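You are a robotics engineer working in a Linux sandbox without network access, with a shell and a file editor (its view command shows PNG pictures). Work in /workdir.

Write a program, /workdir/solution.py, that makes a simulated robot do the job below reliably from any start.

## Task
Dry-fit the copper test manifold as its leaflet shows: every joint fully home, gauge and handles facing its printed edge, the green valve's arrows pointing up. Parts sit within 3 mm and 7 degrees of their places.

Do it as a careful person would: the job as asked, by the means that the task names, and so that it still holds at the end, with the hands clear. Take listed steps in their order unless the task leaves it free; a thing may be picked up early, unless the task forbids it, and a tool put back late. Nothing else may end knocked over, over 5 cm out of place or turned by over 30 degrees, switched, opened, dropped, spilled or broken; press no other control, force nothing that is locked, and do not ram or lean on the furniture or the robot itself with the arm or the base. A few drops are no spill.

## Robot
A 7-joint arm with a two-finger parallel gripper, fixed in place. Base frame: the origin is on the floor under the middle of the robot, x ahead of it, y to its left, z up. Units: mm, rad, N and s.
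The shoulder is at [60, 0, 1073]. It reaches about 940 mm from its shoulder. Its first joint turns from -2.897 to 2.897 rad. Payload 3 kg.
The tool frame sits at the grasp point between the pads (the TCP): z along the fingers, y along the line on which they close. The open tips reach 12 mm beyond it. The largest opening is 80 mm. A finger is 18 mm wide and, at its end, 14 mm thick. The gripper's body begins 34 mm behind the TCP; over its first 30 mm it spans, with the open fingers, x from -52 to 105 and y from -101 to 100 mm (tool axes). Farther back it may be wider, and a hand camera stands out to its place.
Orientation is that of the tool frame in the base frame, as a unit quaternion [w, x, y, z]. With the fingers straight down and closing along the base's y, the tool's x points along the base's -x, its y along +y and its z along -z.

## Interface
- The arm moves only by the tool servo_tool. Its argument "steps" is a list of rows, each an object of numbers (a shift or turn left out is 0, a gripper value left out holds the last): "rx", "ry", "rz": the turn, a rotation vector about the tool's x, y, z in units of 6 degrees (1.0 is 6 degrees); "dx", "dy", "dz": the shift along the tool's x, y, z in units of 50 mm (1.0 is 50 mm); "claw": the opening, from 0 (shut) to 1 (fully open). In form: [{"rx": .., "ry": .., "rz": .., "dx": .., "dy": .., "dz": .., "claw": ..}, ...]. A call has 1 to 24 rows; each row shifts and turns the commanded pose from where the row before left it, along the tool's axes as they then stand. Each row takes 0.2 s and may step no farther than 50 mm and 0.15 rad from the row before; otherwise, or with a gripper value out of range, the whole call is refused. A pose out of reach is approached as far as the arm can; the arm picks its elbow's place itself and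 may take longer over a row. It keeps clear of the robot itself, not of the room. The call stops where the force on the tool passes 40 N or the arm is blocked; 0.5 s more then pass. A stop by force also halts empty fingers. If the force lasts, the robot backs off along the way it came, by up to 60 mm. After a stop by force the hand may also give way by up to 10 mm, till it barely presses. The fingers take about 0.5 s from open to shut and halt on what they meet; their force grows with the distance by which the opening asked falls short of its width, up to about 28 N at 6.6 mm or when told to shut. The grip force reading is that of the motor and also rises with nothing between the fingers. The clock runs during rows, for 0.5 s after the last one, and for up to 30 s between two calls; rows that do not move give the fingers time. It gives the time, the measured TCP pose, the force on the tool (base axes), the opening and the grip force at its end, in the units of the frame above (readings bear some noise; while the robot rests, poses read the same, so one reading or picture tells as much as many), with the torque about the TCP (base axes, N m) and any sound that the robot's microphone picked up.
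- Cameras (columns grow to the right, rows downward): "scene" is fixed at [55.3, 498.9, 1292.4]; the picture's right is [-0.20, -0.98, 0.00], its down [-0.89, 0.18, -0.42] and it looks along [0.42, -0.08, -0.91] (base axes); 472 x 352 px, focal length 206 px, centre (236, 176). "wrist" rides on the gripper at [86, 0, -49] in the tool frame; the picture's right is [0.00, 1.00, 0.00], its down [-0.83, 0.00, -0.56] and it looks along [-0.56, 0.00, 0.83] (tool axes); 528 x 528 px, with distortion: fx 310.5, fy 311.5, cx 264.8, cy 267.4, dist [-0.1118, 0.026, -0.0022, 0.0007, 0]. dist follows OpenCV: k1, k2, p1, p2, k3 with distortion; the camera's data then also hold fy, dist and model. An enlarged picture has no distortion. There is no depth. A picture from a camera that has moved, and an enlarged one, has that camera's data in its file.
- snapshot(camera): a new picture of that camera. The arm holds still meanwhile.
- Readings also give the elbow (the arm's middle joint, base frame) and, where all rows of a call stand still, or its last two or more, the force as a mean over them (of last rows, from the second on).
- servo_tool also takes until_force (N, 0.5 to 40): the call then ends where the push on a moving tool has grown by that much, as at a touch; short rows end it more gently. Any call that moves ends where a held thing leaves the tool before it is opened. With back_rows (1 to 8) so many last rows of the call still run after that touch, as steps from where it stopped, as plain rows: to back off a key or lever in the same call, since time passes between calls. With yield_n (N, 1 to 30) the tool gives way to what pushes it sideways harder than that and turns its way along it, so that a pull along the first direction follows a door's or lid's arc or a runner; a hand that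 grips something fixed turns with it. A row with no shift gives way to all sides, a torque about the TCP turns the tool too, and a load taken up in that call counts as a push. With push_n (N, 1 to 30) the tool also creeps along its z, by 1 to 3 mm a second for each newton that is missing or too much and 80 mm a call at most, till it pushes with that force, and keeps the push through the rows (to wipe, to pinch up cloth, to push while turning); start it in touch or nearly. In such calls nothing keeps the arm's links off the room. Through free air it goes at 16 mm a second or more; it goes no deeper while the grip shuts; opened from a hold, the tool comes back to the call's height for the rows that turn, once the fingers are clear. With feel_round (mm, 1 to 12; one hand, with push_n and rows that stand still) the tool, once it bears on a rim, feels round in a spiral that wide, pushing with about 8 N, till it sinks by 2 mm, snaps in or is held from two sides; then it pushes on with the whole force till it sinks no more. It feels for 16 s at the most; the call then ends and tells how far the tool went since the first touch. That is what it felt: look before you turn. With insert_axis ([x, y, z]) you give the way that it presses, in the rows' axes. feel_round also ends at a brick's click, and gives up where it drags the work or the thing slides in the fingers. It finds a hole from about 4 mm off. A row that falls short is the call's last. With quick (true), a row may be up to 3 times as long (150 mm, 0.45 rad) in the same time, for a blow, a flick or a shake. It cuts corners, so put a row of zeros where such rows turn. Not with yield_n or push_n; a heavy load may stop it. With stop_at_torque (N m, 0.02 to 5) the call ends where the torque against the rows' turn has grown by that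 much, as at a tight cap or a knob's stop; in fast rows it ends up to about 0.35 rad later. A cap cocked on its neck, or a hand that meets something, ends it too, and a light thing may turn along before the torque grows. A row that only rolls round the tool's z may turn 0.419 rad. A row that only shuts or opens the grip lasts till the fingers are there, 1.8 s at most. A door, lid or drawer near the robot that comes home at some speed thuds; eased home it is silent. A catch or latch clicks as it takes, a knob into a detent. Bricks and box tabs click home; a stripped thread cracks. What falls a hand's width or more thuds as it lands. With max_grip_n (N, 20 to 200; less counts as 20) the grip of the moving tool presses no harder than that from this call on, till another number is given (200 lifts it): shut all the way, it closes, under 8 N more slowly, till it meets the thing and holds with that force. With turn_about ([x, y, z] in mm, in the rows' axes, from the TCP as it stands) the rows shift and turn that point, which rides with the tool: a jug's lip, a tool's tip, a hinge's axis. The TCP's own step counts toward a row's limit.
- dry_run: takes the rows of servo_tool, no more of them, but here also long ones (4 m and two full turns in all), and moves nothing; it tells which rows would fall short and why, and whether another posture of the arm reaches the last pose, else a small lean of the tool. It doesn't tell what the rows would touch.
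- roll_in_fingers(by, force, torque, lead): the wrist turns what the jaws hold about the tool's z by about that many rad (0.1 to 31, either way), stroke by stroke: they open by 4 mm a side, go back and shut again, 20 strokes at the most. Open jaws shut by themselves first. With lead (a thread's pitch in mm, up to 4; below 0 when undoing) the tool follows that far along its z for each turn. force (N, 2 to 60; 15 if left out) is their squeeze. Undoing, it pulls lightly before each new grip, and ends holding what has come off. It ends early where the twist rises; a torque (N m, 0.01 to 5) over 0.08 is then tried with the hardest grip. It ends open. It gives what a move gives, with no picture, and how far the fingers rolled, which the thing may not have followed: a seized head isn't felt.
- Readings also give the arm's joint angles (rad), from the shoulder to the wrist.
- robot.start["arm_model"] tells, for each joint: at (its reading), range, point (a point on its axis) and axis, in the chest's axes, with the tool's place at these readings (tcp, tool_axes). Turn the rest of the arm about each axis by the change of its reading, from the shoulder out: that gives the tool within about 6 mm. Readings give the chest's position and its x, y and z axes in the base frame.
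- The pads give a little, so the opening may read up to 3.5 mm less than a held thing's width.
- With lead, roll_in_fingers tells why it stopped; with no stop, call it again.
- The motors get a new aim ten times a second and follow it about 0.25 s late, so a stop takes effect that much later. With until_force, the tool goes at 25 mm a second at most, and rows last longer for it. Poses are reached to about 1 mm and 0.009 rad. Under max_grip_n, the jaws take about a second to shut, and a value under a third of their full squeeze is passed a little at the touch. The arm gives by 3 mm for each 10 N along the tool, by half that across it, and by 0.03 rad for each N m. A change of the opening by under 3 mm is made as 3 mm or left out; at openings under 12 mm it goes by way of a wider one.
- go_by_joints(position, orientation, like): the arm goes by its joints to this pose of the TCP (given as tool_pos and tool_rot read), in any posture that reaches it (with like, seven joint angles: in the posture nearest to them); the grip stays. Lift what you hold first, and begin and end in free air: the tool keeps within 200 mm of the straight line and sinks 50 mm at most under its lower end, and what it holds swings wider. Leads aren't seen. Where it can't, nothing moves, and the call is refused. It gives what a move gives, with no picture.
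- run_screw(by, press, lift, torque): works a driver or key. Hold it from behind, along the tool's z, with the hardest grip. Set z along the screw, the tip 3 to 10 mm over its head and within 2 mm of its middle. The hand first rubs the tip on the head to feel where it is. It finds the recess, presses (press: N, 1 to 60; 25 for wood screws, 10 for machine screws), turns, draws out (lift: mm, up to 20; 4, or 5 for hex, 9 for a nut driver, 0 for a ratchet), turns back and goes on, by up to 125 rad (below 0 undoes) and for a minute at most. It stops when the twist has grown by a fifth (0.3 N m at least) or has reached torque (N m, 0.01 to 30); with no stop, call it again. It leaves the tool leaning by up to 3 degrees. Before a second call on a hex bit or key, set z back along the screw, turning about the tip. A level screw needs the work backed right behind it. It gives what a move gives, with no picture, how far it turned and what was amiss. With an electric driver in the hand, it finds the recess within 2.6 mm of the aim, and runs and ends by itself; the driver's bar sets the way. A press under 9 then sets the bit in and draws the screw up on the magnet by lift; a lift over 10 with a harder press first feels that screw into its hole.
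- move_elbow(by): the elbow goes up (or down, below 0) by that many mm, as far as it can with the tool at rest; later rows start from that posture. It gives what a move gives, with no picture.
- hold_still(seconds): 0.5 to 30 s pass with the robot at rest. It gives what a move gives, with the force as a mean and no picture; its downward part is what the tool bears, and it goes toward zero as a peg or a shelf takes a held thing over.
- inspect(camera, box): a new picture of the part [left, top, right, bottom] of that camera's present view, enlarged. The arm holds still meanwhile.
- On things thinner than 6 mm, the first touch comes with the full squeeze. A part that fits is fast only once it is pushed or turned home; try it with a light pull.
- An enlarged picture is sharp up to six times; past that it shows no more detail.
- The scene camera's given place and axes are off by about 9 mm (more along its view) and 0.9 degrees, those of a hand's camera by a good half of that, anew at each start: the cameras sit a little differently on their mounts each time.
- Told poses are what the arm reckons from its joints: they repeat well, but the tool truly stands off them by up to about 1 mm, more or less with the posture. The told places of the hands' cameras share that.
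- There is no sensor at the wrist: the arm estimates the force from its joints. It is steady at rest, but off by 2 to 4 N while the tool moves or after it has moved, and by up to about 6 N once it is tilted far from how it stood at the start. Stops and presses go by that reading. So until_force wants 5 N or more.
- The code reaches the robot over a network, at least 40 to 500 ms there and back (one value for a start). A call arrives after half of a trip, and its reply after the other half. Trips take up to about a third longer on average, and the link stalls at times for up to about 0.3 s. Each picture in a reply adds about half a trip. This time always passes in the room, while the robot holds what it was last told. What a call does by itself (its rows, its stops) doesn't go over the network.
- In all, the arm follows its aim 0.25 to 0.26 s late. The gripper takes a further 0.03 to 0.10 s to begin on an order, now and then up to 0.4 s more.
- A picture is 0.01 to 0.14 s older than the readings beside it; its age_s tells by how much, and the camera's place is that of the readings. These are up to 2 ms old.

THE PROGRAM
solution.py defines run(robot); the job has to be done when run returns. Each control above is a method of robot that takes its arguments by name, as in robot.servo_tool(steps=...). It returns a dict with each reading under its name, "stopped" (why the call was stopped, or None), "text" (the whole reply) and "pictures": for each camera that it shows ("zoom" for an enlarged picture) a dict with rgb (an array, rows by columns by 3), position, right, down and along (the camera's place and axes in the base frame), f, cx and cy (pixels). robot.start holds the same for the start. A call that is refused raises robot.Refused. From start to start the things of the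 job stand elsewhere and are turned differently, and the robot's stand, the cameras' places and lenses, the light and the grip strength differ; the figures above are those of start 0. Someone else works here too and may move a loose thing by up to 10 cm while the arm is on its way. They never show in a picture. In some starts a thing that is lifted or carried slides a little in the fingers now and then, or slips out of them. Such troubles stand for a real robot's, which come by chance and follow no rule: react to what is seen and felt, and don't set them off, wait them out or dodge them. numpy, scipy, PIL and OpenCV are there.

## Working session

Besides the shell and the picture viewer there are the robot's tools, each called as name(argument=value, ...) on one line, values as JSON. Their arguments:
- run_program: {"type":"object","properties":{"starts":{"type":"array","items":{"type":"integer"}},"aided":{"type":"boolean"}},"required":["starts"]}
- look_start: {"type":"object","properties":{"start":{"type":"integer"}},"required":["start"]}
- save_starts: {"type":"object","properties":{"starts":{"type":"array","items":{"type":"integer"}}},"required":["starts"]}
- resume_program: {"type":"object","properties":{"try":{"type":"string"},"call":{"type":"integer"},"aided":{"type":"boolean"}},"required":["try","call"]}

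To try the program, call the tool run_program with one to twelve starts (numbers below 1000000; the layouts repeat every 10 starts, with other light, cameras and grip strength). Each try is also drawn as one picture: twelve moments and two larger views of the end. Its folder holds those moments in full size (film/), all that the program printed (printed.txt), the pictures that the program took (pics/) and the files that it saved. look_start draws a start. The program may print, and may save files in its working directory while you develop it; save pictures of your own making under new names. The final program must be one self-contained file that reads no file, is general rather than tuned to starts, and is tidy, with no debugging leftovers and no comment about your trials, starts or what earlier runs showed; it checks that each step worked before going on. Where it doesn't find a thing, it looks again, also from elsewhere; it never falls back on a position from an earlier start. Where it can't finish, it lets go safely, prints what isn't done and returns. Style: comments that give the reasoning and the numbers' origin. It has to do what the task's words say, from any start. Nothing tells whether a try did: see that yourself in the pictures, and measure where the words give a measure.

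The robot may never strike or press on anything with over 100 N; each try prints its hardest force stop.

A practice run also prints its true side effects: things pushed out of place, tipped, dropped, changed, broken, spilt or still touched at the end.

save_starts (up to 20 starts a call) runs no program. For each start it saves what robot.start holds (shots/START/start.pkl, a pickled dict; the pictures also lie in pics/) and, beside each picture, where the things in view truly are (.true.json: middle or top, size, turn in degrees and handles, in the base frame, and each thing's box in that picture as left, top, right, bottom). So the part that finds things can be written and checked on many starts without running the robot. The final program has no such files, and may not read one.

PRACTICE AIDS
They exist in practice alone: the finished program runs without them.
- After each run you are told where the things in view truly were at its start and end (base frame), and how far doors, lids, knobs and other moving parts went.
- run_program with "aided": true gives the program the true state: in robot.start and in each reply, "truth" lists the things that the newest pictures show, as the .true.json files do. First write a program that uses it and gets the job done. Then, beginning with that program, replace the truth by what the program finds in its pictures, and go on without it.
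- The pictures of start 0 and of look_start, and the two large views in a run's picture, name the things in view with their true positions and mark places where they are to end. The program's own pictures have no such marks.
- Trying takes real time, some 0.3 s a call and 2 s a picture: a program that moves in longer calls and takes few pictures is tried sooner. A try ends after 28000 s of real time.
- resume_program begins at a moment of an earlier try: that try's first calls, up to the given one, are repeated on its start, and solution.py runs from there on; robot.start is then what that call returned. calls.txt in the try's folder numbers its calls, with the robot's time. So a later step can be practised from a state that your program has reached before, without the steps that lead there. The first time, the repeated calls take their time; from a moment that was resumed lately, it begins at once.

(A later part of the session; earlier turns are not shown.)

```bash
cd /workdir; cat src/f_scene.py
```

```text
# ----------------------------------------------------------------------------- the scene

FREE = np.array([3, 3, 3, 0.1, 0.1, 0.1])           # how far polishing may move a part
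RESTING = np.array([2, 2, 0.1, 0.02, 0.02, 0.05])   # one whose height is known
FLAT = np.array([6, 6, 1e-3, 1e-5, 1e-5, 0.03])     # and a thing that stands on the bench
# The colours to seek, the rarest first, and the parts that each may belong to.
MARKS = {BLUE: [COCK], RED: [WHEEL], GREEN: [CHECK], BLACK: [GAUGE], COPPER: [SHORT, MEDIUM, LONG, BEND],
         BRASS: [CHECK, TAIL, SILENCER], TAN: [SILENCER]}


def find_manifold(views):
    """The manifold among the copper that the views agree on, at any usual bench height."""
    sheets = [Evidence(view.resized(0.4), []) for view in views]
    low = np.array([-700, -900, 700])
    field = volume(sheets, [COPPER], np.eye(4), low, (1000, 1000, 830), 7)[0]
    seeds = np.array([point for _, point in peaks(field, np.eye(4), low, 7, 0.15)[:60]])
    if len(seeds) == 0:
        return None
    guesses = guesses_at(MANIFOLD, COPPER, seeds, any_heading(12000))
    found, _ = search(MANIFOLD, sheets, guesses, free=[1, 1, 1, 0, 0, 1], keep=64)
    manifold = Thing(MANIFOLD, found)
    seen, right = np.sum([sheet.tally(manifold) for sheet in sheets], 0)
    log('manifold', found[:3, 3], np.degrees(heading(found[:3, 0])), seen, right)  # dev
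    return manifold if seen > 1.5 and right > 0.4 * seen else None


def bench_tint(views):
    """The commonest tint of the pictures, which is that of the grey bench."""
    tints = np.vstack([view.tint()[::4, ::4].reshape(-1, 2) for view in views])
    counts, *bins = np.histogram2d(*tints.T, 60, [[-0.15, 0.15]] * 2)
    best = np.unravel_index(ndimage.gaussian_filter(counts, 1.5).argmax(), counts.shape)
    return np.array([edges[i:i + 2].mean() for edges, i in zip(bins, best)])


def pad_edges(opening):
    """The edges of the black pads' backs in the tool's frame, measured in enlarged pictures."""
    x, near, far = 8.35, -5.62, 10.11
    lines = np.array([[(x, 3, far), (x, 8.5, far)], [(-x, 3, near), (-x, 7.1, near)],
                      [(x, 9.5, near + 1), (x, 9.5, far - 1)], [(1 - x, 8.09, near), (x - 1, 8.09, near)]])
    lines = np.vstack([(lines + Y * opening / 2) * [1, side, 1] for side in (1, -1)])
    points = [np.linspace(a, b, int(np.linalg.norm(b - a) / 0.6)) for a, b in lines]
    return np.vstack(points), np.vstack([np.tile(unit(p[-1] - p[0]), (len(p), 1)) for p in points])


def calibrate(camera, manifold, views, pad_views):
    """Finds how the camera really sits on the hand, together with the manifold's pose: seen from
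    many sides the manifold must stay in one place, and the pads must be where the hand has them."""
    def place(x):
        return pose(rot(Z * x[9]) @ manifold.pose[:3, :3], manifold.pose[:3, 3] + x[6:9])

    def sight(view):
        outline = outline_in(view, MANIFOLD, [], 5)
        return Sight(view, lambda x: outline(place(x)), lambda x: inverse(view.told @ motion(x)) @ place(x))

    # The mount is off by some 5 mm and half a degree, at times by twice that. Other things' edges can
    # then hold the fit in a false place, where half as many are met; it's begun again from elsewhere.
    prior, fits = np.array([6, 6, 6, 0.012, 0.012, 0.012, 15, 15, 10, 0.05]), []
    views = [view for view in views if view.sees(manifold.skin(20)).mean() > 0.3]
    sights = [sight(view) for view in views]
    while len(fits) < 20 and not any(met > 0.62 for _, met in fits):
        x = RANDOM.normal(0, 0.6 * prior) * bool(fits) * (np.arange(10) < 9)
        for _ in range(4):
            x, met = align(sights, x, prior, (12, 8, 5, 3), within=1.5)
        fits.append((x, met))
        log('calibrate', x[:3], x[3:6] * 1000, place(x)[:3, 3], np.degrees(heading(place(x)[:3, 0])), met)  # dev
    x, _ = max(fits, key=lambda fit: fit[1])
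    pads = [Sight(view, lambda x, view=view: pad_edges(view.opening), lambda x: inverse(camera.in_tool @ motion(x)))
            for view in pad_views]
    for more, spreads in (([], (3, 2, 1, 0.6)), (pads, (2, 1.2, 0.6, 0.3))):
        camera.error = motion(x)
        x, met = align([sight(view) for view in views] + more, x, prior, spreads)
    camera.error = motion(x)
    log('calibrate', x[:3], x[3:6] * 1000, place(x)[:3, 3], np.degrees(heading(place(x)[:3, 0])), met)  # dev
    log('pads', align(pads, x, np.full(10, 1e-6), (0.3,))[1])  # dev
    return Thing(MANIFOLD, place(x), met)


def arrow_vote(valve, views, known):
    """Above zero if the arrows on the check valve's green band point along its z, below zero if
    against it. Going along an arrow, its white widens all at once and then tapers to the tip."""
    height, turn = np.linspace(21, 37, 33), np.linspace(0, 2 * np.pi, 144, endpoint=False)
    out = np.column_stack([np.cos(turn), np.sin(turn), 0 * turn])
    points = apply(valve.pose, 13 * out + height[:, None, None] * Z)
    white = weight = np.zeros(points.shape[:2])
    for view in views:
        view = view.around(valve.centre, 25, min(view.scale(valve.centre), 4.0))
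        facing = np.sum(unit(view.eye - points) * (out @ valve.pose[:3, :3].T), -1)
        uv = view.project(points)
        free = (view.clear() > 0) & (view.render(known)[0] > apply(inverse(view.pose), valve.centre)[2])
        trust = np.maximum(facing - 0.3, 0) ** 2 * sample(free.astype(np.float32), uv)
        white = white + trust * ramp(sample(view.tint()[..., 0], uv), -0.6, -0.2)
        weight = weight + trust
    profile = (white.sum(1) / np.maximum(weight.sum(1), 1e-6))
    log('arrows', (profile * 100).round().astype(int), weight.sum())  # dev
    rise = np.diff(profile)
    return np.sum(rise[2:-2] ** 3) / max(np.sum(np.abs(rise[2:-2]) ** 3), 1e-9)


def in_hand(held, view, known):
    """How a part really sits in the hand (a pose in the tool's frame). The pads hold it square to
    themselves, but it may have slid down between them, or swivelled. One picture tells little
    of depth, and a false swivel can make up for small errors of the model; so a changed pose
    has to be clearly better, by edges that were a whole millimetre off."""
    kind, tool, down = held.kind, view.tool, -view.tool[2, :3] * (X + Z)
    options = []

    def consider(start, handicap):
        found = polish(Thing(kind, start), [view], [], [1.2, 0.6, 1.5, 0.015, 0.025, 0.03], (2, 1, 0.5), tool, within=1)
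        options.append((found.merit - handicap, found))

    for slide in (0, 3, 6, 10, 15):
        for swivel in (0, 0.12, -0.12, 0.3, -0.3):
            consider(tool @ pose(rot(Y * swivel), slide * down) @ held.pose,
                     0.03 * bool(slide or swivel) + 0.004 * slide + 0.2 * abs(swivel))
    if max(option[0] for option in options) < 0.75:
        # It may have swung far round; its colours tell roughly where to.
        sheet = Evidence(view.around(tool[:3, 3], 2 * kind.shape.reach + 15, 1.5), known)
        swivels, slides = RANDOM.uniform(-1.7, 1.7, (6000, 1)), RANDOM.normal(0, 5, (6000, 3))
        guesses = tool @ pose(rot(Y * swivels), slides * (X + Z) + 2 * Z) @ pose(p=-2 * Z) @ held.pose
        for guess in guesses[np.argsort(-sheet.score(kind, guesses, 1.3))[:20]]:
            consider(guess, 0.1)
    _, best = max(options, key=lambda option: option[0])
    change = inverse(tool) @ best.pose @ inverse(held.pose)  # dev
    log('load', change[:3, 3], np.degrees(rotvec(change[:3, :3])), options[0][1].merit, best.merit)  # dev
    return Thing(kind, inverse(tool) @ best.pose, best.merit)


def on_joint(part, views, known):
    """How a fitted part really sits: it may stand high in its joint, or be turned any way."""
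    kind = part.kind
    sheets = [Evidence(view.around(part.centre, kind.shape.reach * 1.6 + 10, 1.2), known) for view in views]
    turns = np.eye(3) if kind is BEND else any_heading(500)
    guesses = pose(turns @ part.pose[:3, :3], part.pose[:3, 3] + np.outer(RANDOM.uniform(-8, JOINT, 500), Z))
    found, _ = search(kind, sheets, guesses, free=[0.5, 0.5, 1, 0.2, 0.2, 1])
    options = [polish(Thing(kind, T), views, known, [2, 2, 3, 0.03, 0.03, 0.1], (2, 1.2, 0.6)) for T in (part.pose, found)]
    scores = [np.mean([sheet.score(kind, option.pose[None], 0.8) for sheet in sheets]) * option.merit for option in options]
    log('   options', scores, [o.merit for o in options])  # dev
    return options[int(scores[1] > 1.05 * scores[0])]


class Scene:
    """What is known of the bench: the manifold, the furniture round it, and the parts."""

    def __init__(self, manifold):
        self.manifold, self.furniture, self.loose, self.fitted = manifold, [], [], {}
        self.sound = set()                  # the slots whose parts were right when last looked at
        self.places = np.zeros((0, 3))      # points of the bench top, well inside its edges

    @property
    def bench(self):
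        return self.manifold.pose[2, 3]

    def things(self, *without):
        things = [self.manifold, *self.furniture, *self.fitted.values(), *self.loose]
        return [thing for thing in things if thing not in without]

    def forget(self, part):
        self.loose = [thing for thing in self.loose if thing is not part]
        self.fitted = {slot: thing for slot, thing in self.fitted.items() if thing is not part}
        self.sound &= set(self.fitted)

    def wanted(self, kind):
        return sum(slot.kind is kind and slot not in self.fitted for slot in SLOTS)

    def remoteness(self, point):
        return np.linalg.norm((self.places - point)[:, :2], axis=1).min()

    def credible(self, part):
        """Off the bench, where tools lie about, a find has to match well before it's touched."""
        return part.merit > 0.58 or self.remoteness(part.centre) < 75

    def needed(self):
        """The loose parts that the empty slots call for: of each kind, those that matched best."""
        parts = sorted(filter(self.credible, self.loose), key=lambda part: -part.merit)
        return [part for i, part in enumerate(parts)
                if sum(other.kind is part.kind for other in parts[:i]) < self.wanted(part.kind)]

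    def local(self, points):
        return apply(inverse(self.manifold.pose), points)

    def off_row(self, points):
        """The level distance from the row of sockets."""
        x, y = np.moveaxis(self.local(points), -1, 0)[:2]
        return np.hypot(np.maximum(np.abs(x) - SOCKETS[-1], 0), y)

    def find_furniture(self, views):
        """The board at each end of the manifold and the leaflet behind it; they're in the hand's
        way and hide parts."""
        small, boards = [view.resized(0.4) for view in views], (PIPE_BOARD, FITTINGS_BOARD)
        for kinds, low, high in ((boards, (-520, -300, 18), (-100, 200, 30)), (boards, (100, -300, 18), (520, 200, 30)),
                                 ((LEAFLET,), (-350, 100, 20), (350, 280, 100))):
            kind = kinds[0]
            sheets = [Evidence(view, self.things()) for view in small]
            field = volume(sheets, [kind.mark], self.manifold.pose, low, high, 10)[0]
            seeds = apply(self.manifold.pose, low + np.argwhere(field > 0.25)[:, ::-1] * 10)
            if len(seeds) < 30:
                continue
            sheets = [sheet for sheet in sheets if sheet.view.sees(seeds).mean() > 0.1]
            # All three stand roughly square to the manifold.
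            turns = rot(np.outer(RANDOM.uniform(-0.6, 0.6, 3000), Z)) @ self.manifold.pose[:3, :3]
            guesses = guesses_at(kind, kind.mark, seeds, turns)
            guesses[:, 2, 3] = self.bench
            # The wall behind the bench is the colour of paper too.
            found, score = search(kind, sheets, guesses, lambda _, T: 1e4 * np.maximum(self.local(T[:, :3, 3])[:, 1] - high[1], 0),
                                  free=[1, 1, 0, 0, 0, 1], keep=32)
            # The boards differ only in what stands on them, which takes the full pictures to see.
            options = [polish(Thing(kind, found @ pose(rot(Z * turn))), views, self.things(), FLAT, (5, 2, 1))
                       for kind in kinds for turn in ([0, np.pi] if kinds is boards else [0])]
            if score > 0:
                self.furniture.append(max(options, key=lambda option: option.merit))

    def map_bench(self, views):
        """Finds where the bench is, by its plain grey; the floor and the next table are tinted."""
        x, y = np.meshgrid(np.arange(-620, 621, 10), np.arange(-420, 321, 10))
        points = apply(self.manifold.pose, np.dstack([x, y, 0 * x]))
        seen = grey = 0
        for view in (view.resized(0.4) for view in views):
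            bare = (view.clear() > 0) & np.isinf(view.render(self.things())[0])
            plain = bare & (np.linalg.norm(view.tint(), axis=2) < 0.07) & (view.rgb.max(2) > 50)
            seen, grey = (n + sample(m.astype(np.float32), view.project(points)) for n, m in ((seen, bare), (grey, plain)))
        bench = ((seen > 0.9) & (grey > 0.5 * seen)) | (gap(points, self.things()) < 25)
        regions, _ = ndimage.label(ndimage.distance_transform_edt(np.pad(bench, 1))[1:-1, 1:-1] * 10 > 55)
        self.places = points[regions == regions[(x == 0) & (y == 0)]]

    def rested(self, part, views, known):
        """A part that is seen about on the bench is really on it; that fixes its distance better
        than two views do. It may still lie on something thin, or dip into a seam."""
        clearance = part.skin(3)[:, 2].min() - self.bench
        if abs(clearance) > 4:
            return part
        snapped = polish(Thing(part.kind, shifted(part.pose, -Z * clearance)), views, known, RESTING, (2, 1))
        return snapped if snapped.merit > 0.9 * part.merit else part

    def identify(self, seed, colour, views):
        """The part that best explains the colour at the seed, or None if none fits."""
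        kinds, known = [kind for kind in MARKS[colour] if self.wanted(kind)], self.things()
        views = sorted((v for v in views if v.sees(seed)), key=lambda v: -v.scale(seed))[:6]
        radius = max(kind.shape.reach for kind in kinds) * 1.6 + 10
        sheets = [Evidence(view.around(seed, radius, 0.9), known) for view in views]
        if len(views) < 2 or np.mean([sample(s.gain[colour], s.view.project(seed + 3 * CUBE)).max() for s in sheets]) < 0.15:
            return None
        # The leaflet bears nothing, though it shows pictures of pipes.
        near = [t for t in known if t.distance(seed) < radius and t.kind is not LEAFLET]

        def unrest(kind, poses):
            """A part doesn't reach into other things, nor float, nor is it a second skin of one."""
            points = apply(poses, kind.probes)
            gaps = gap(points, near)
            least = np.minimum(gaps, points[..., 2] - self.bench).min(1)
            return (60 * np.maximum(-2.5 - least, 0) + 12 * np.clip(least - 3, 0, 30)
                    + 900 * ramp((gaps < 1).mean(1), 0.55, 0.8))

        options = []
        for kind in kinds:
            # Parts mostly stand or lie level, so most of the guesses do.
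            level = rot(np.outer(RANDOM.integers(4, size=300), X) * np.pi / 2) @ rot(
                np.outer(RANDOM.integers(4, size=300), Z) * np.pi / 2)
            turns = np.vstack([any_heading(300) @ kind.standing, any_heading(300) @ level,
                               Rotation.random(400, random_state=RANDOM).as_matrix()])
            options.append((kind, *search(kind, sheets, guesses_at(kind, colour, [seed], turns), unrest)))
        best = max(score for *_, score in options)
        if best < 60:
            return None
        # Turned end for end or back to front a part covers nearly the same pixels, and so do the
        # small brass parts among each other; fine edges have to decide between these.
        options = [(kind, T) for kind, T, score in options if score > 0.75 * best]
        options += [(kind, search(kind, sheets, (T @ kind.flip(axis))[None], unrest, keep=1)[0]) for kind, T in options
                    for axis in {TAIL: [X], SILENCER: [X], GAUGE: [Z], BEND: [X]}.get(kind, [])]
        things = [polish(Thing(kind, T), views, known, FREE, (2, 1)) for kind, T in options]
        scores = [np.mean([s.score(t.kind, t.pose[None], 0.8) for s in sheets]) - unrest(t.kind, t.pose[None])[0] for t in things]
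        thing = self.rested(things[np.argmax([score * t.merit for score, t in zip(scores, things)])], views, known)
        seen, right = np.sum([sheet.tally(thing) for sheet in sheets], 0)
        thing.note = [(t.kind.name[:5], round(s), round(t.merit, 2)) for s, t in zip(scores, things)], round(seen, 1), round(right / max(seen, .8), 2)  # dev
        thing.merit *= min(right / max(seen, 0.8) / 0.7, 1) * min(max(scores) / 150, 1)
        return thing if thing.merit > 0.4 else None

    def shows(self, thing, views, instead_of=None):
        """How much of the thing the views should show, and what share of that has its colour."""
        reach = thing.kind.shape.reach
        views = [view.around(thing.centre, reach + 5, 0.9) for view in views if view.sees(thing.centre)]
        seen, right = sum((Evidence(view, self.things(thing, instead_of)).tally(thing) for view in views), np.zeros(2))
        return seen, right / max(seen, 1e-3)

    def review(self, views, middle, size):
        """Brings the loose parts up to date in a box of this size, square to the manifold. Each
        find explains its pixels away, so that nothing is counted twice. Gives the new finds."""
        for thing in list(self.loose):
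            seen, right = self.shows(thing, views)
            if seen > 0.8 and right < 0.4:
                log('gone', thing.kind.name, self.local(thing.centre), seen, right)  # dev
                self.loose.remove(thing)
        frame, finds, tried = self.manifold.pose, [], []
        low, high = (self.local(middle) + side * np.array(size) / 2 for side in (-1, 1))
        low[2] = max(low[2], 6)
        for _ in range(2):
            sheets = [Evidence(view.resized(min(0.6, 0.7 / view.scale(middle))), self.things()) for view in views]
            before = len(finds)
            for colour, field in zip(MARKS, volume(sheets, list(MARKS), frame, low, high, 4)):
                for _, seed in peaks(field, frame, low, 4, 0.1)[:40] if any(map(self.wanted, MARKS[colour])) else []:
                    if gap(seed, self.things()) < 4 or any(
                            c == colour and np.linalg.norm(seed - p) < 20 for c, p in tried):
                        continue
                    found = self.identify(seed, colour, views)
                    if found:
                        finds.append(found)
                        self.loose.append(found)
                    else:
                        tried.append((colour, seed))
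            if len(finds) == before:
                break
        return finds
```

```bash
cd /workdir; cat src/i_job.py
```

```text
# ----------------------------------------------------------------------------- the job

HOVER = 13.0        # a part waits so far over its joint; the camera then still sees the rim below it
ASIDE = 130.0       # a part put down keeps so far from the sockets, out of the hand's way there
CLEARLY = 0.55      # with so many of its edges met, it's known how a part sits in the hand


class Lost(Exception):
    """The job can't go on."""


class Job:
    def __init__(self, robot):
        self.arm = Arm(robot)
        self.planner, self.scene = self.arm.planner, None
        self.touched = False    # whether the hand has touched anything since the last inspection
        self.reseated = Counter()

    def things(self, *without):
        return self.scene.things(*without) if self.scene else []

    # ---- looking

    def tour(self, target, number, distances, pitches, radius=None, subject=None, lowest=0.0):
        """Pictures of a target from so many directions, as different as the arm can make them
        and, if there is a subject, with as little as possible in front of it."""
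        arm, things = self.arm, self.things()
        poses, looks, costs = self.planner.viewpoints(arm.camera, target, distances, pitches, things, lowest)
        costs += 0.3 * RANDOM.random(len(costs))    # so that looking again isn't looking the same way
        if subject is not None:
            probes = apply(subject.pose, subject.kind.probes[:16])
            near = [t for t in self.things(subject) if t.distance(target) < 200]
            for i, eye in enumerate(apply(poses, arm.camera.in_tool[None, :3, 3])[:, 0]):
                hidden = [t.kind.shape.hides(apply(inverse(t.pose), eye), apply(inverse(t.pose), probes), 3) for t in near]
                costs[i] += 2.5 * np.any(hidden, 0).mean()
        views = []
        while len(views) < number and np.isfinite(costs).any():
            swing = np.abs(arm.chain.roll(poses) - arm.chain.roll(arm.tool))
            best = np.argmin(costs + 0.12 * swing)
            try:
                arm.go(poses[best], things)
            except Mishap as mishap:
                log('view', mishap)  # dev
                costs[best] = np.inf
                continue
            views.append(arm.picture(None if radius is None else target, radius))
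            costs += 3 * ramp(angle_between(looks, looks[best]), 1.1, 0)
        if subject is not None and not views:
            raise Mishap(f'the camera cannot get a look at the {subject.kind.name}')
        return views

    def overview(self, target, number):
        """Whole pictures from above everything on the bench."""
        return self.tour(target, number, (400, 460), (55, 68, 82), lowest=self.scene.bench + 295)

    def get_bearings(self):
        """Finds the manifold, calibrates the camera on it and surveys the bench."""
        arm, shoulder = self.arm, self.arm.chain.shoulder
        arm.shift(Z * max(arm.ceiling - 30 - arm.tool[2, 3], 1))
        pads = []
        for opening, box in ((24, [165, 320, 365, 520]), (80, [90, 178, 440, 528])):
            arm.open(opening)
            pads.append(arm.camera.take(arm.robot.inspect(camera='wrist', box=box)['pictures']['zoom'], arm.opening))
        views, manifold = [], None
        for azimuths in ((60, 22, -16), (-55, 3, 41, 100), (-95, 140)):
            for azimuth in np.radians(azimuths):
                place = shoulder + rot(Z * azimuth) @ (430, 0, 10)
                arm.go(pose(downward(azimuth, -0.15), place), [])
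                views.append(arm.picture())
            arm.camera.cast = arm.camera.cast + bench_tint(views)
            manifold = find_manifold(views)
            if manifold:
                break
        else:
            raise Lost('the manifold was not found')
        scene = self.scene = Scene(manifold)
        self.planner.bench = scene.bench
        for _ in range(3):
            for x in (400, 190, -30, -240, -440):
                views += self.overview(apply(manifold.pose, (x, -30, 30)), 3)
            arm.camera.cast = arm.camera.cast + bench_tint(views)
            scene.manifold = calibrate(arm.camera, manifold, views, pads)
            if scene.manifold.merit > 0.5:
                break
            arm.camera.error = np.eye(4)
            manifold = scene.manifold = find_manifold(views) or manifold
        else:
            raise Lost('the pictures of the manifold do not agree')
        self.planner.bench, arm.ceiling = scene.bench, scene.bench + 340
        scene.find_furniture(views)
        scene.review(views, apply(scene.manifold.pose, (-40, -40, 55)), (1100, 560, 100))
        scene.map_bench(views)
        report(self)  # dev

    def search_near(self, point):
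        """Looks over the bench round a point for parts that have been moved or have fallen."""
        middle = np.append(point[:2], self.scene.bench + 30)
        found = self.scene.review(self.overview(middle, 4), middle + 40 * Z, (520, 520, 130))
        log('search_near', [(t.kind.name, self.scene.local(t.centre).round(), round(t.merit, 2)) for t in found])  # dev

    def search_all(self, kind):
        """Looks over the bench again, bit by bit and from closer by, till a part of this kind shows."""
        scene = self.scene
        scene.loose = scene.needed()
        for x, y in [(x, 20) for x in (-100, 130, -330, 350, -530)] + [(x, -170) for x in (-420, -140, 140, 400)] + [(560, 0)]:
            middle = apply(scene.manifold.pose, (x, y, 35))
            views = self.tour(middle, 4, (300, 380), (45, 65, 85))
            scene.review(views, middle + 70 * Z, (360, 420, 200))
            log('search_all', x, y, [(t.kind.name, self.scene.local(t.centre).round(), round(t.merit, 2)) for t in scene.loose])  # dev
            if any(part.kind is kind for part in scene.needed()):
                return
        raise Lost(f'no {kind.name} can be found')

    def examine(self, part):
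        """Looks closely at a part and its neighbours. Gives the part as it's found afresh, and
        the views; it may also turn out to be another kind, or to be gone."""
        scene, middle = self.scene, part.centre
        views = self.tour(middle, 2, (240, 320), (38, 52, 70), 70 + part.kind.shape.reach, part)
        scene.loose.remove(part)
        found = scene.review(views, middle, (150, 150, 70 + 2 * part.kind.shape.reach))
        log('examine', part.kind.name, scene.local(middle).round(), [(t.kind.name, scene.local(t.centre).round(), round(t.merit, 2), t.note, tr(t)) for t in found])  # dev
        same = [t for t in found if t.kind is part.kind and scene.credible(t)]
        if not same:
            self.search_near(middle)
            raise Mishap(f'the {part.kind.name} is not where it was seen')
        part = min(same, key=lambda t: np.linalg.norm(t.centre - middle))
        if part.kind is CHECK and arrow_vote(part, views, self.things(part)) < 0:
            part.pose = part.pose @ CHECK.flip(X)
        return part, views

    # ---- choosing

    def slot_pose(self, slot):
        return self.scene.manifold.pose @ slot.pose

    def spots(self, part, things):
        """A few free places on the bench, near the part and out of the way, with a fee for each."""
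        scene = self.scene
        places = scene.places[(scene.off_row(scene.places) > ASIDE) & (scene.local(scene.places)[:, 1] < 100)]
        free = np.minimum(gap(places + 18 * Z, things, 100), 100)
        radius = np.linalg.norm((places - self.arm.chain.shoulder)[:, :2], axis=1)
        fees = (100 - free) / 40 + np.linalg.norm(places - part.centre, axis=1) / 500 + np.abs(radius - 560) / 400
        # The hand has to lean to raise a lying part, and needs room for that.
        fees += 3 * ramp(gap(places, [t for t in scene.loose if t.lies and t in things], 220), 220, 120)
        fees[free < part.kind.shape.reach + 8] = np.inf
        chosen = []
        while len(chosen) < 5 and np.isfinite(fees).any():
            chosen.append((places[fees.argmin()], fees.min()))
            fees[np.linalg.norm(places - chosen[-1][0], axis=1) < 90] = np.inf
        return chosen

    def resting_places(self, part, things, rests, chance=0.0):
        """The End at which the part rests on a free spot, turned like one of the rests."""
        spots, shape, poses, fees = self.spots(part, things), part.kind.shape, [], []
        for rest in rests:
            foot = np.append((rest @ shape.centre)[:2], (shape.skin(3) @ rest[2]).min())
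            for turn in rot(np.outer(np.arange(16) * np.pi / 8, Z)):
                for place, fee in spots:
                    poses.append(pose(turn @ rest, place - turn @ foot))
                    fees.append(fee + chance * RANDOM.random())
        if not poses:
            raise Lost('there is no free spot on the bench')
        return End(np.array(poses), fees - np.min(fees), 0.5)

    def plan_move(self, part, slot=None):
        """The next Move for a part, or None, and whether it goes into the slot. It does if the part
        is of that kind and one grip serves both ends at ease; else the part is put where it can be
        gripped better, standing if it can be. Each such stop on the bench costs 2."""
        kind, things, plan, options = part.kind, self.things(part), self.planner.plan, [(np.inf, None, False)]
        hold = self.planner.take(part, things)
        if hold is None:
            return None, False

        def least():
            return min(option[0] for option in options)

        here = End(alike(part), 0.0, 0.5, hold.skew)
        ends = [(self.resting_places(part, things, [kind.standing]), 2)]
        if slot and kind is slot.kind and not hold.skew:
            ends.insert(0, (End(self.slot_pose(slot) @ equivalents(kind, flips=kind is BEND), 0.0, 1.0), 0))
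        for end, toll in ends:
            if least() > 4 and (move := plan(part, things, end, here)):
                options.append((move.cost + toll, move, toll == 0))
        # Else it's first laid where it can be raised from; that place is found from the far end.
        for rests in [kind.lying] + ([] if kind.spins else [[part.pose[:3, :3]]]):
            for end, toll in ends[::-1]:
                if least() > 6.5 and (later := plan(part, things, end, self.resting_places(part, things, rests))):
                    if move := plan(part, things, End(later.source @ equivalents(kind), 0.0, 0.5), here):
                        options.append((move.cost + 1 + (later.cost + toll) / 2 + 3, move, False))
        # As a last resort, any other place and face may do better than this one.
        for rests in (kind.lying, alike(part)[:1, :3, :3]):
            if least() == np.inf and (move := plan(part, things, self.resting_places(part, things, rests, 2), here, 14)):
                options.append((move.cost, move, False))
        return min(options, key=lambda option: option[0])[1:]

    def access(self, part, things):
        """What it costs to take hold of a part; 5 stands for all that's worse."""
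        move = self.planner.plan(part, things, limit=5)
        return move.cost if move else 5

    def choose(self, kind):
        """Of the loose parts of a kind, one that is easy to take and near the sockets."""
        def rank(part):
            return min(self.scene.off_row(part.centre) / 70, 3)

        parts = sorted((part for part in self.scene.needed() if part.kind is kind), key=rank)
        best, least = parts[0], np.inf
        for part in parts if len(parts) > 1 else []:
            if rank(part) < least and (cost := rank(part) + self.access(part, self.things(part))) < least:
                best, least = part, cost
        return best

    def in_the_way(self, chosen):
        """A part that lies where a slot is, or that the hand would no longer get at with ease once
        the slots before its own are filled."""
        empty = [slot for slot in SLOTS if slot not in self.scene.fitted]
        for part in self.scene.needed():
            own = max((i for i, slot in enumerate(empty) if slot.kind is part.kind), default=len(empty))
            ghosts = [Thing(slot.kind, self.slot_pose(slot)) for slot in empty[:own]]
            away = gap(part.skin(6), ghosts, 220).min()
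            # For a part far out, the arm stretches low over the bench.
            far = np.linalg.norm((part.centre - self.arm.chain.shoulder)[:2]) > 760
            if part is chosen or (away > (220 if part.lies else 120) and not far):
                continue
            later = self.access(part, self.things(part, chosen) + ghosts)
            if away < 4 or (later > 1.8 and later > self.access(part, self.things(part)) + 1):
                return part
            if later == 5 and part.lies and self.access(part, self.things(*self.scene.loose) + ghosts) == 5:
                return part

    def blocker(self, part, works):
        """The next part to take away so that something `works` among the things that are left, or
        None. All other parts are thought away, and put back one by one as long as it still works:
        first the fitted ones, from the bottom up."""
        fitted = self.scene.fitted
        below = {fitted[slot]: [fitted.get(other) for other in slot.below] for slot in SLOTS if slot in fitted}
        gone = [*below, *(t for t in self.scene.needed() if t is not part)]
        if works(self.things(part, *gone)) is None:
            return None
        for thing in list(gone):
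            rest = [t for t in gone if t is not thing]
            if not set(below.get(thing, ())) & set(gone) and works(self.things(part, *rest)) is not None:
                gone = rest
        tops = [t for t in gone[::-1] if not any(t in lower for lower in below.values())]
        return next((t for t in tops if self.planner.take(t, self.things(t))), None)

    def pushes(self, part):
        """Ways for the fingertips to push a lying part along its axis, a little off that, or across
        it, the best first: to where it can be gripped, or at least to a freer and nearer place."""
        fixed, remoteness, options = [self.scene.manifold, *self.scene.furniture], self.scene.remoteness, []
        turns = np.add.outer((0, np.pi), (0, 0.45, -0.45, np.pi / 2)) + heading(part.pose[:3, 2])
        for ahead in rot(np.outer(turns, Z))[..., 0]:
            for length in (25, 60, 110, 180):
                moved, way = Thing(part.kind, shifted(part.pose, length * ahead)), (length + CLOSE) * ahead
                # It mustn't go toward the bench's rim.
                if (remoteness(moved.centre) > max(remoteness(part.centre) + 3, 10)
                        or self.planner.plan_push(part, way, fixed) is None):
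                    break
                hold = self.planner.take(moved, fixed, 6)
                options.append((length / 150 + np.linalg.norm(moved.centre - self.arm.chain.shoulder) / 100
                                + (hold.cost if hold else 7), way))
        return [way for _, way in sorted(options, key=lambda option: option[0])]

    # ---- handling

    def grasp(self, move, views):
< truncated lines 269-319 >
...l @ pose(p=-STAND_OFF * Z), 12))
        arm.open(80)

    def check_load(self, *more):
        """Measures how the part sits in the hand, in a picture that also shows these points."""
        arm = self.arm
        load = arm.load
        points = np.vstack([apply(load.pose, load.kind.probes), arm.tool[:3, 3], *more])
        view = arm.picture_of(points, 12)
        arm.held = in_hand(arm.held, view, self.things())
        log('   ', tr(arm.load))  # dev
        return view

    def carry(self, goal, height):
        """Carries the load to so high over a pose of the part."""
        grip = inverse(self.arm.held.pose)
        self.arm.go(shifted(goal, Z * height) @ grip, self.things(), then=goal @ grip)

    def put_down(self, goal):
        """Sets the load down on the bench, by touch."""
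        arm = self.arm
        self.carry(goal, LIFT)
        self.check_load()
        tool = goal @ inverse(arm.held.pose)
        if angle_between(tool[:3, 2], arm.tool[:3, 2]) > 0.12 and arm.held.merit > CLEARLY:
            raise Mishap(f'the {arm.held.kind.name} has swivelled in the fingers, so its place is chosen anew')
        if self.planner.slack(tool[None], hand_points(arm.loose_opening), self.things())[0] < -1.5:
            # It has slid in the fingers, so it goes down as it hangs.
            tool = shifted(arm.tool, Z * (self.scene.bench - arm.load.skin(3)[:, 2].min()))
        arm.settle(shifted(tool, Z * (10 if arm.held.merit > CLEARLY else 30)))
        arm.land(shifted(tool, -Z * 12), 5, 1.5, early=14.5)
        log('put', (arm.tool - tool)[:3, 3])  # dev
        self.scene.loose.append(arm.load)
        self.withdraw()

    def unload(self):
        """Gets the hand free after a mishap: the load goes down standing, or as it hangs, or else
        with the fingers straight down, where it may tip over as they open."""
        arm, things = self.arm, self.things()
        for rest in (arm.held.kind.standing, arm.load.pose[:3, :3], downward(0) @ arm.held.pose[:3, :3]):
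            goals, fees, *_ = self.resting_places(arm.load, things, [rest])
            # The fingertips may reach a little lower than the part does.
            goals, fees = np.concatenate([goals, shifted(goals, 5 * Z)]), np.concatenate([fees, fees + 5])
            goal = self.planner.place(arm.held, arm.loose_opening, things, goals, fees)
            if goal is not None:
                return self.put_down(goal)
        raise Lost(f'the {arm.held.kind.name} cannot be put down')

    def joint_pose(self, slot, goal, view):
        """The goal moved onto the joint as the view shows it; a stack may lean a little."""
        if not slot.below:
            plate = polish(self.scene.manifold, [view], [self.arm.load], [1, 1, 1e-3, 1e-5, 1e-5, 1e-5], (1.5, 0.7),
                           close_to=goal[:3, 3])
            return shifted(goal, (plate.pose - self.scene.manifold.pose)[:3, 3])
        mouths = []
        for below in slot.below:
            part = self.scene.fitted[below]
            seen = polish(part, [view], self.things(part) + [self.arm.load], [1.5, 1.5, 1e-3, 0.005, 0.005, 0.02], (2, 1, 0.5))
            mouths.append(apply(seen.pose, Z * (part.kind.height - JOINT / 2)))
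            log('joint', (seen.centre - part.centre)[:2], seen.merit, self.scene.local(mouths[-1])[:2])  # dev
        turn = np.eye(3)
        if len(mouths) == 2:
            turn = rot(Z * wrap(heading(mouths[1] - mouths[0]) - heading(self.scene.manifold.pose[:3, 0])))
        return pose(turn @ goal[:3, :3], np.append(np.mean(mouths, 0)[:2], goal[2, 3]))

    def line_up(self, slot, nominal):
        """Holds the load just over its joint, by sight. Gives the pose in which it's home."""
        arm = self.arm
        for _ in range(5):
            view = self.check_load(apply(nominal, [(x, 0, 0) for x in slot.joints]))
            if arm.held.merit < CLEARLY:
                raise Mishap(f'the {slot.kind.name} cannot be made out in the fingers')
            goal = self.joint_pose(slot, nominal, view)
            tool = goal @ inverse(arm.held.pose)
            if self.planner.slack(tool[None], hand_points(arm.loose_opening), self.things())[0] < -2.5:
                raise Mishap(f'the {slot.kind.name} has slid too far in the fingers')
            if angle_between(arm.load.pose[:3, 2], goal[:3, 2]) > 0.2:
                self.carry(nominal, LIFT)       # so wide a turn of the hand needs a planned way
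                continue
            hover = shifted(tool, Z * (JOINT + HOVER))
            off = np.abs(hover - arm.tool)[:3].dot([30, 30, 30, 1]).max()
            arm.settle(hover)
            if off < 5:
                return goal
        raise Mishap(f'the {slot.kind.name} keeps moving in the fingers')

    def push_home(self, goal):
        """Lowers the load into its joint by touch. Gives how far it stays above the goal."""
        arm = self.arm

        def proud():
            return arm.load.pose[2, 3] - goal[2, 3]

        arm.feel(line(arm.tool, shifted(arm.tool, -Z * (proud() + 3)), 2), 7)
        log('touch', proud(), arm.now['force'])  # dev
        if proud() > JOINT - 6:
            arm.servo([{}, {}], push_n=12, feel_round=5, insert_axis=(-Z @ arm.tool[:3, :3]).tolist())
            log('round', proud(), (arm.load.pose - goal)[:2, 3], arm.now['stopped'])  # dev
        if 0.8 < proud() < JOINT - 4:
            arm.feel(line(arm.tool, shifted(arm.tool, -Z * (proud() + 7)), 1), 16)
            log('push', proud(), arm.now['force'], (arm.load.pose - goal)[:2, 3])  # dev
        return proud()

    def lean_of(self, slot, part):
        """How far a fitted part's axis, at half its height, lies beside its place."""
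        middle = Z * part.kind.height / 2
        return (apply(part.pose, middle) - apply(self.slot_pose(slot), middle)) * (X + Y)

    def set_upright(self, slot):
        """Each joint has a degree of play, and a stack may stay as it's left. So the load is let go
        right over its socket, or rather a little behind: the handles pull toward the printed edge."""
        if slot.below:
            self.arm.shift(np.clip(0.7 * self.scene.manifold.pose[:3, 1] - self.lean_of(slot, self.arm.load), -4, 4))

    def insert(self, slot, nominal):
        """Carries the load over its joint, lines it up and pushes it home."""
        arm = self.arm
        self.carry(nominal, LIFT)
        for _ in range(3):
            goal = self.line_up(slot, nominal)
            arm.shift(-Z * (HOVER - 4))
            # Half way in, it's safe to let go; whether it's fully home is then seen from the side.
            # If it sinks past its place and meets nothing, it has missed the joint.
            if -2.3 < self.push_home(goal) < JOINT / 2:
                self.set_upright(slot)
                self.scene.fitted[slot] = Thing(slot.kind, goal)
                return self.withdraw()
            arm.shift(Z * max(goal[2, 3] + JOINT + HOVER - arm.load.pose[2, 3], 1))
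        self.scene.sound -= set(slot.below)
        raise Mishap(f'{slot.name} would not go home')

    # ---- checking

    def measure(self, slot):
        """Looks at a fitted part from the side, where its height shows. Gives how far it stands
        above its place, how far it's turned, and the views."""
        scene, part = self.scene, self.scene.fitted[slot]
        views = self.tour(part.centre, 2, (230, 320), (25, 40), part.kind.shape.reach + 25, part)
        seen = on_joint(part, views, self.things(part))
        _, right = scene.shows(seen, views, instead_of=part)
        fault = inverse(self.slot_pose(slot)) @ seen.pose
        turn = 0.0 if part.kind.spins or part.kind is BEND else heading(fault[:3, 0])
        log('verify', slot.name, fault[:3, 3], np.degrees(fault[:2, 2]), np.degrees(turn), seen.merit, right, tr(seen), tr(Thing(seen.kind, self.slot_pose(slot))))  # dev
        if seen.merit < 0.4 or right < 0.4:
            scene.forget(part)
            self.search_near(part.centre)
            raise Mishap(f'{slot.name} is not in its joint')
        scene.fitted[slot] = seen
        if part.kind is CHECK and arrow_vote(seen, views, self.things(seen)) < 0:
            scene.forget(seen)
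            scene.loose.append(seen)
            raise Mishap("the check valve's arrows point down")
        return fault[2, 3], turn, views

    def reseat(self, slot, move, high, turn, views):
        """Takes hold of a fitted part where it is, turns it back, pushes it down and sets it upright."""
        arm, part = self.arm, move.part
        self.grasp(move, views)
        try:
            axis = pose(p=part.centre * Z + part.pose[:3, 3] * (X + Y))
            turns = pose(rot(np.outer(np.linspace(0, -turn, int(abs(turn) / 0.03) + 2), Z)))
            path = axis @ turns @ inverse(axis) @ arm.tool
            free = np.logical_and.accumulate(self.planner.slack(path, hand_points(arm.loose_opening), self.things()) > -1)
            if free.sum() > 1:
                arm.feel(path[free], 12)
            arm.feel(line(arm.tool, shifted(arm.tool, -Z * (high + 7)), 1), 20 if high > 1 else 7)
            self.set_upright(slot)
        finally:
            self.scene.fitted[slot] = arm.load
            self.withdraw()

    def make_sure(self, slot):
        """Checks a fitted part, and puts it right if the hand can."""
        for attempt in range(3):
            high, turn, views = self.measure(slot)
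            part, fault = self.scene.fitted[slot], max(high / 3, abs(turn) / np.radians(7))
            # The fault is a share of what the task allows; half of that is worth a correction. So is a lean
            # at the top of a stack, but for the handwheel's, whose weight takes up all play at once.
            leans = part.kind in (GAUGE, SILENCER) and np.linalg.norm(self.lean_of(slot, part)) > 2 and self.reseated[slot] < 2
            if (fault < 0.5 and not leans) or attempt == 2 or not (move := self.planner.plan(part, self.things(part))):
                break
            self.reseated[slot] += 1
            self.reseat(slot, move, high, turn, views)
        if fault > 0.9:
            raise Mishap(f'{slot.name} stays out of place')
        self.scene.sound.add(slot)

    # ---- the steps

    def handle(self, move, views, slot=None):
        """Picks a part up and puts it into a slot, or else on the bench."""
        log('move', bool(slot), move.cost, move.width, move.skew, inverse(move.grip)[:3, 3].round(), 'lean', [round(np.degrees(angle_between((T @ move.grip)[:3, 2], -Z))) for T in (move.source, move.goal)])  # dev
        self.grasp(move, views)
        self.arm.shift(Z * LIFT)
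        if slot:
            self.insert(slot, move.goal)
        else:
            self.put_down(move.goal)

    def set_aside(self, part):
        """Takes a part out of the way, also one that is already fitted."""
        scene = self.scene
        slot = next((slot for slot, thing in scene.fitted.items() if thing is part), None)
        log('aside', part.kind.name, slot and slot.name)  # dev
        if slot:
            *_, views = self.measure(slot)
            part = scene.fitted[slot]
            scene.sound -= set(slot.below)
        else:
            part, views = self.examine(part)
        move, _ = self.plan_move(part)
        if move is None:
            raise Mishap(f'the hand cannot get at the {part.kind.name}')
        self.handle(move, views)

    def free(self, part):
        """One step toward getting at a part: another is taken away, or else it's pushed."""
        other = self.blocker(part, lambda things: self.planner.take(part, things, 6))
        for way in [] if other else self.pushes(part)[:6]:
            if (start := self.planner.plan_push(part, way, self.things(part))) is not None:
                return self.nudge(part, start, way)
            if other := self.blocker(part, lambda things: self.planner.plan_push(part, way, things)):
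                break
        if other is None:
            raise Mishap(f'the hand cannot get at the {part.kind.name}')
        self.set_aside(other)

    def advance(self, slot):
        """One move of one part toward filling the slot."""
        if not any(part.kind is slot.kind for part in self.scene.needed()):
            self.search_all(slot.kind)
        part = self.choose(slot.kind)
        part, views = self.examine(self.in_the_way(part) or part)
        move, direct = self.plan_move(part, slot)
        if move:
            self.handle(move, views, slot if direct else None)
        else:
            self.free(part)

    def step(self, slot):
        """One step toward having a slot filled and checked; what goes wrong is left to the next."""
        arm = self.arm
        try:
            if arm.held:
                self.unload()
            elif slot in self.scene.fitted:
                self.make_sure(slot)
            else:
                self.advance(slot)
        except Dropped as mishap:
            log('MISHAP', mishap)  # dev
            where = arm.load.centre
            arm.open(80)
            self.search_near(where)
        except Mishap as mishap:
            log('MISHAP', mishap)  # dev

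    def build(self):
        """Always works at the first slot that isn't filled and checked. Later work may turn a handle
        or lift a joint, so it ends with an inspection in which nothing has to be touched. The top
        parts' heights tell of all the joints below them."""
        telling = {s for s in SLOTS if not s.kind.spins or all(s not in other.below for other in SLOTS)}
        steps = Counter()
        while True:
            self.touched = False
            while slot := next((slot for slot in SLOTS if slot not in self.scene.sound), None):
                log('=====', slot.name, self.arm.now['t'])  # dev
                steps[slot] += 1
                if steps[slot] > 25:
                    raise Lost(f'{slot.name} could not be fitted')
                self.step(slot)
            if not self.touched:
                return
            log('===== inspection', self.arm.now['t'])  # dev
            self.scene.sound -= telling

    def stand_clear(self):
        """Leaves the hand empty, high over the bench."""
        arm = self.arm
        if arm.held:
            try:
                self.unload()
            except (Mishap, Lost):
                # Straight down, till something bears the load.
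                arm.feel(line(arm.tool, shifted(arm.tool, Z * (self.scene.bench - arm.tool[2, 3])), 2), 6)
                self.withdraw()
        arm.rise(self.things())


def run(robot):
    job = Job(robot)
    for step in (lambda: (job.get_bearings(), job.build()), job.stand_clear):
        try:
            step()
        except (Mishap, Lost) as trouble:
            print(f'Stopped, since {trouble}.')
    undone = [slot.name for slot in SLOTS if not job.scene or slot not in job.scene.sound]
    print('Not done: ' + ', '.join(undone) + '.' if undone else 'The manifold is dry-fitted and checked.')
    finish(job)  # dev
```

```bash
cd /workdir; sed -n 266,322p src/i_job.py; cat src/h_arm.py
```

```text
    # ---- handling

    def grasp(self, move, views):
        """Closes the fingers on the part, after a last look from just before it."""
        arm, scene, part = self.arm, self.scene, move.part
        goal = skewed(move.source @ move.grip, move.skew)
        arm.go(goal @ pose(p=-STAND_OFF * Z), self.things(), then=goal)
        view = arm.picture(part.centre, part.kind.shape.reach + 15)
        seen = polish(Thing(part.kind, move.source), views + [view], self.things(part), FREE, (1.5, 0.7))
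        in_sight, right = scene.shows(part, [view])
        alone = polish(seen, [view], self.things(part), FREE / 10, (0.7,))
        log('pick', (seen.centre - part.centre), seen.merit, alone.merit, in_sight, right, tr(seen))  # dev
        # A pipe that is seen end on shows little of its colour, but fine edges.
        if in_sight > 0.3 and alone.merit < (0.35 if right > 0.4 else 0.65):
            raise Mishap(f'the {part.kind.name} has been moved')
        goal, opening = skewed(seen.pose @ move.grip, move.skew), opening_for(move.width, move.skew)
        # The bench's height is known better than the part's, and the fingertips stay above it.
        goal = shifted(goal, Z * max(scene.bench + 0.7 - apply(goal, hand_points(opening))[:, 2].min(), 0))
        self.touched = True
        arm.open(opening)
        arm.settle(goal @ pose(p=-32 * Z))
        if not arm.land(goal, 8, 5, early=3):
            self.withdraw()
            raise Mishap(f'the fingers met something on the way to the {part.kind.name}')
        arm.shut()
        log('grip', arm.opening, move.width, (inverse(goal) @ arm.tool)[:3, 3])  # dev
        # The pads give, so the opening reads up to 3.5 mm less; a hexagon may be held by its flats.
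        if not -5.5 < arm.opening - move.width < 2.5:
            arm.open(max(opening, arm.loose_opening))
            self.withdraw()
            raise Mishap(f'the fingers did not close on the {part.kind.name} as planned')
        scene.forget(part)
        arm.held = Thing(part.kind, inverse(arm.tool) @ goal @ inverse(move.grip))
        arm.held.pose[1, 3] = inverse(move.grip)[1, 3]      # the pads have centred it

    def nudge(self, part, start, way):
        """Pushes a part out of a place where the fingers can't get round it."""
        arm, self.touched = self.arm, True
        self.planner.pushes_made += 1
        log('nudge', part.kind.name, self.scene.manifold.pose[:3, :3].T @ way, self.planner.chain.polar(start))  # dev
        arm.go(start @ pose(p=-STAND_OFF * Z), self.things(), then=start)
        arm.shut()
        arm.settle(start @ pose(p=-32 * Z))
        if arm.land(start, 8, 5, early=3):
            arm.feel(line(arm.tool, shifted(start, way), 5), 9)
            part.pose = shifted(part.pose, (arm.tool - start)[:3, 3] - CLOSE * unit(way))
        self.withdraw()

    def withdraw(self):
        """Lets go, and backs off along the fingers."""
        arm = self.arm
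        if arm.held:
            arm.open(arm.loose_opening)
        arm.glide(line(arm.tool, arm.tool @ pose(p=-STAND_OFF * Z), 12))
        arm.open(80)

    def check_load(self, *more):


# ----------------------------------------------------------------------------- moving

class Mishap(Exception):
    """A step went otherwise than planned; the job looks afresh and tries again."""


class Dropped(Mishap):
    """The fingers are empty when they shouldn't be."""


class Arm:
    """The robot's calls, with a check of each reply."""

    def __init__(self, robot):
        self.robot, self.now = robot, robot.start
        self.chain = Chain(robot.start)
        self.planner = Planner(self.chain)
        self.lens = robot.start['pictures']['wrist']
        self.camera = Camera(inverse(self.tool) @ told_pose(self.lens))
        self.held = None    # the part between the fingers, posed in the tool's frame
        self.ceiling = self.chain.shoulder[2]       # a height at which the hand clears everything

    @property
    def tool(self):
        w, x, y, z = self.now['tool_rot']
        return pose(Rotation.from_quat([x, y, z, w]).as_matrix(), self.now['tool_pos'])

    @property
    def opening(self):
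        return self.now['grip_width']

    @property
    def loose_opening(self):
        """The opening that frees what the fingers are shut on."""
        return min(self.opening + PLAY, 80)

    @property
    def load(self):
        """The held part in the base frame."""
        return Thing(self.held.kind, self.tool @ self.held.pose)

    def call(self, control, **arguments):
        before = self.opening
        try:
            self.now = control(**arguments)
        except self.robot.Refused as refusal:
            raise Mishap(f'the robot refused a move ({refusal})') from None
        trace(self, arguments)  # dev
        if self.held and (self.opening < min(before - 7, 6) or 'left the tool' in self.now['text']):
            raise Dropped(f'the {self.held.kind.name} slipped out of the fingers')

    def servo(self, rows, **options):
        self.call(self.robot.servo_tool, steps=rows, **options)

    def feel(self, path, force):
        """Goes along a path till the push has grown by the force; True if it has."""
        rows = rows_along(path)
        for first in range(0, len(rows), 24):
            self.servo(rows[first:first + 24], **({'until_force': force} if force else {}))
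            if self.now['stopped']:
                return True
            if 'out of reach' in self.now['text']:
                self.planner.refused.append(path[-1])
                raise Mishap('the arm fell short of a pose')
        return False

    def land(self, goal, force, pitch, early):
        """Goes to a pose by touch; True if it got to within `early` of it. The force reading jumps
        by a few newtons as the arm starts, so a stop before that has to come twice to count."""
        for _ in range(2):
            self.feel(line(self.tool, goal, pitch), force)
            if np.linalg.norm((self.tool - goal)[:3, 3]) < early:
                return True
            log('  early', (self.tool - goal)[:3, 3], self.now['force'], self.now['stopped'])  # dev
        return False

    def glide(self, path):
        """Goes along a path that should be free."""
        if self.feel(path, None):
            raise Mishap(f"the arm was stopped on its way ({self.now['stopped']})")

    def shift(self, by):
        self.glide(line(self.tool, shifted(self.tool, by)))

    def settle(self, goal):
        """Takes out what is left between the tool and a pose close by."""
        self.glide(line(self.tool, goal, 12))

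    def open(self, width):
        self.held = None
        self.servo([{'claw': min(width / 80, 1.0)}, {}])

    def shut(self):
        self.servo([{'claw': 0.0}, {}, {}, {}])

    def outline(self):
        """Points on the fingers and on what they hold."""
        points = hand_points(self.opening)
        return points if self.held is None else np.vstack([points, self.held.skin(5)])

    @property
    def headroom(self):
        """The height at which the hand and its load clear everything."""
        return self.ceiling + (self.held.kind.height if self.held else 0)

    def go(self, goal, things, then=None, may_rise=True):
        """Takes the tool to a goal by the lowest clear way, in a posture from which it can go on
        to the pose `then`. Rows let the elbow drift toward the joints' ends; where that would
        cramp the arm, it goes high over everything by its joints, into a fresh posture."""
        planner, start, now = self.planner, self.tool, self.now['joint angles']
        then, points = goal if then is None else then, self.outline()
        (fresh,), (ease,) = self.chain.postures(then[None])
        cramped = []
        for legs, posture in planner.routes(now, start, goal, then, points, things, self.headroom):
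            if self.chain.ease(posture) > min(ease[0] - 0.1, 0.08 if self.held else 0.22):
                return self.travel(legs)
            cramped.append((self.chain.ease(posture), legs))
        # The way down is found backward from a good posture at its end, so it leads to that.
        up = planner.way_up(now, start, points, things, self.headroom)
        for posture in fresh[ease > -1] if up else ():
            before = self.chain.follow(posture, line(then, goal))
            if before is not None and (down := planner.way_up(before[-1], goal, points, things, self.headroom)):
                self.travel(up[0])
                self.swing(down[0][-1][-1], down[1])
                return self.travel(backward(down[0]))
        if cramped:
            return self.travel(max(cramped, key=lambda route: route[0])[1])
        if may_rise and not up:
            self.rise(things)
            return self.go(goal, things, then, may_rise=False)
        planner.refused.append(then)
        raise Mishap('no clear way was found for the hand')

    def rise(self, things):
        """Takes the hand up over everything; out of a tight spot, it first goes in small steps."""
        for _ in range(20):
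            here = self.now['joint angles'], self.tool, self.outline(), things
            if up := self.planner.way_up(*here, self.headroom):
                return self.travel(up[0])
            if (step := self.planner.wriggle(*here)) is not None:
                log('wriggle', (step - self.tool)[:3, 3])  # dev
                self.settle(step)
        raise Mishap('the hand is hemmed in')

    def swing(self, goal, posture):
        """Goes to a pose high up by the joints."""
        x, y, z, w = Rotation.from_matrix(goal[:3, :3]).as_quat().tolist()
        self.call(self.robot.go_by_joints, position=goal[:3, 3].tolist(), orientation=[w, x, y, z], like=posture.tolist())

    def travel(self, legs):
        """One call for each leg, since the arm cuts the corners within a call."""
        for leg in legs:
            if np.abs(leg[-1] - self.tool)[:3].dot([100, 100, 100, 1]).max() > 1.5:
                self.glide(np.concatenate([self.tool[None], leg[1:]]))

    def picture(self, point=None, radius=None):
        """The hand camera's whole view, or the part of it within a radius of a point."""
        if point is None:
            return self.camera.take(self.robot.snapshot(camera='wrist')['pictures']['wrist'], self.opening)
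        return self.picture_of(point[None], radius)

    def picture_of(self, points, margin):
        """An enlarged picture that shows these points, with a margin (mm) round each."""
        local = apply(inverse(self.tool @ self.camera.in_tool @ self.camera.error), points)
        size, scale = len(self.lens['rgb']), self.lens['f'] / np.maximum(local[:, 2:], 40)
        low, high = (np.clip((self.lens['cx'], self.lens['cy']) + edge((local[:, :2] + side * margin) * scale, 0), 0, size)
                     for edge, side in ((np.min, -1), (np.max, 1)))
        half = max((high - low).max() / 2, size / 12)     # it's sharp up to six times
        middle = np.clip((low + high) / 2, half, size - half)
        box = [int(round(edge)) for edge in (*(middle - half), *(middle + half))]
        return self.camera.take(self.robot.inspect(camera='wrist', box=box)['pictures']['zoom'], self.opening)
```

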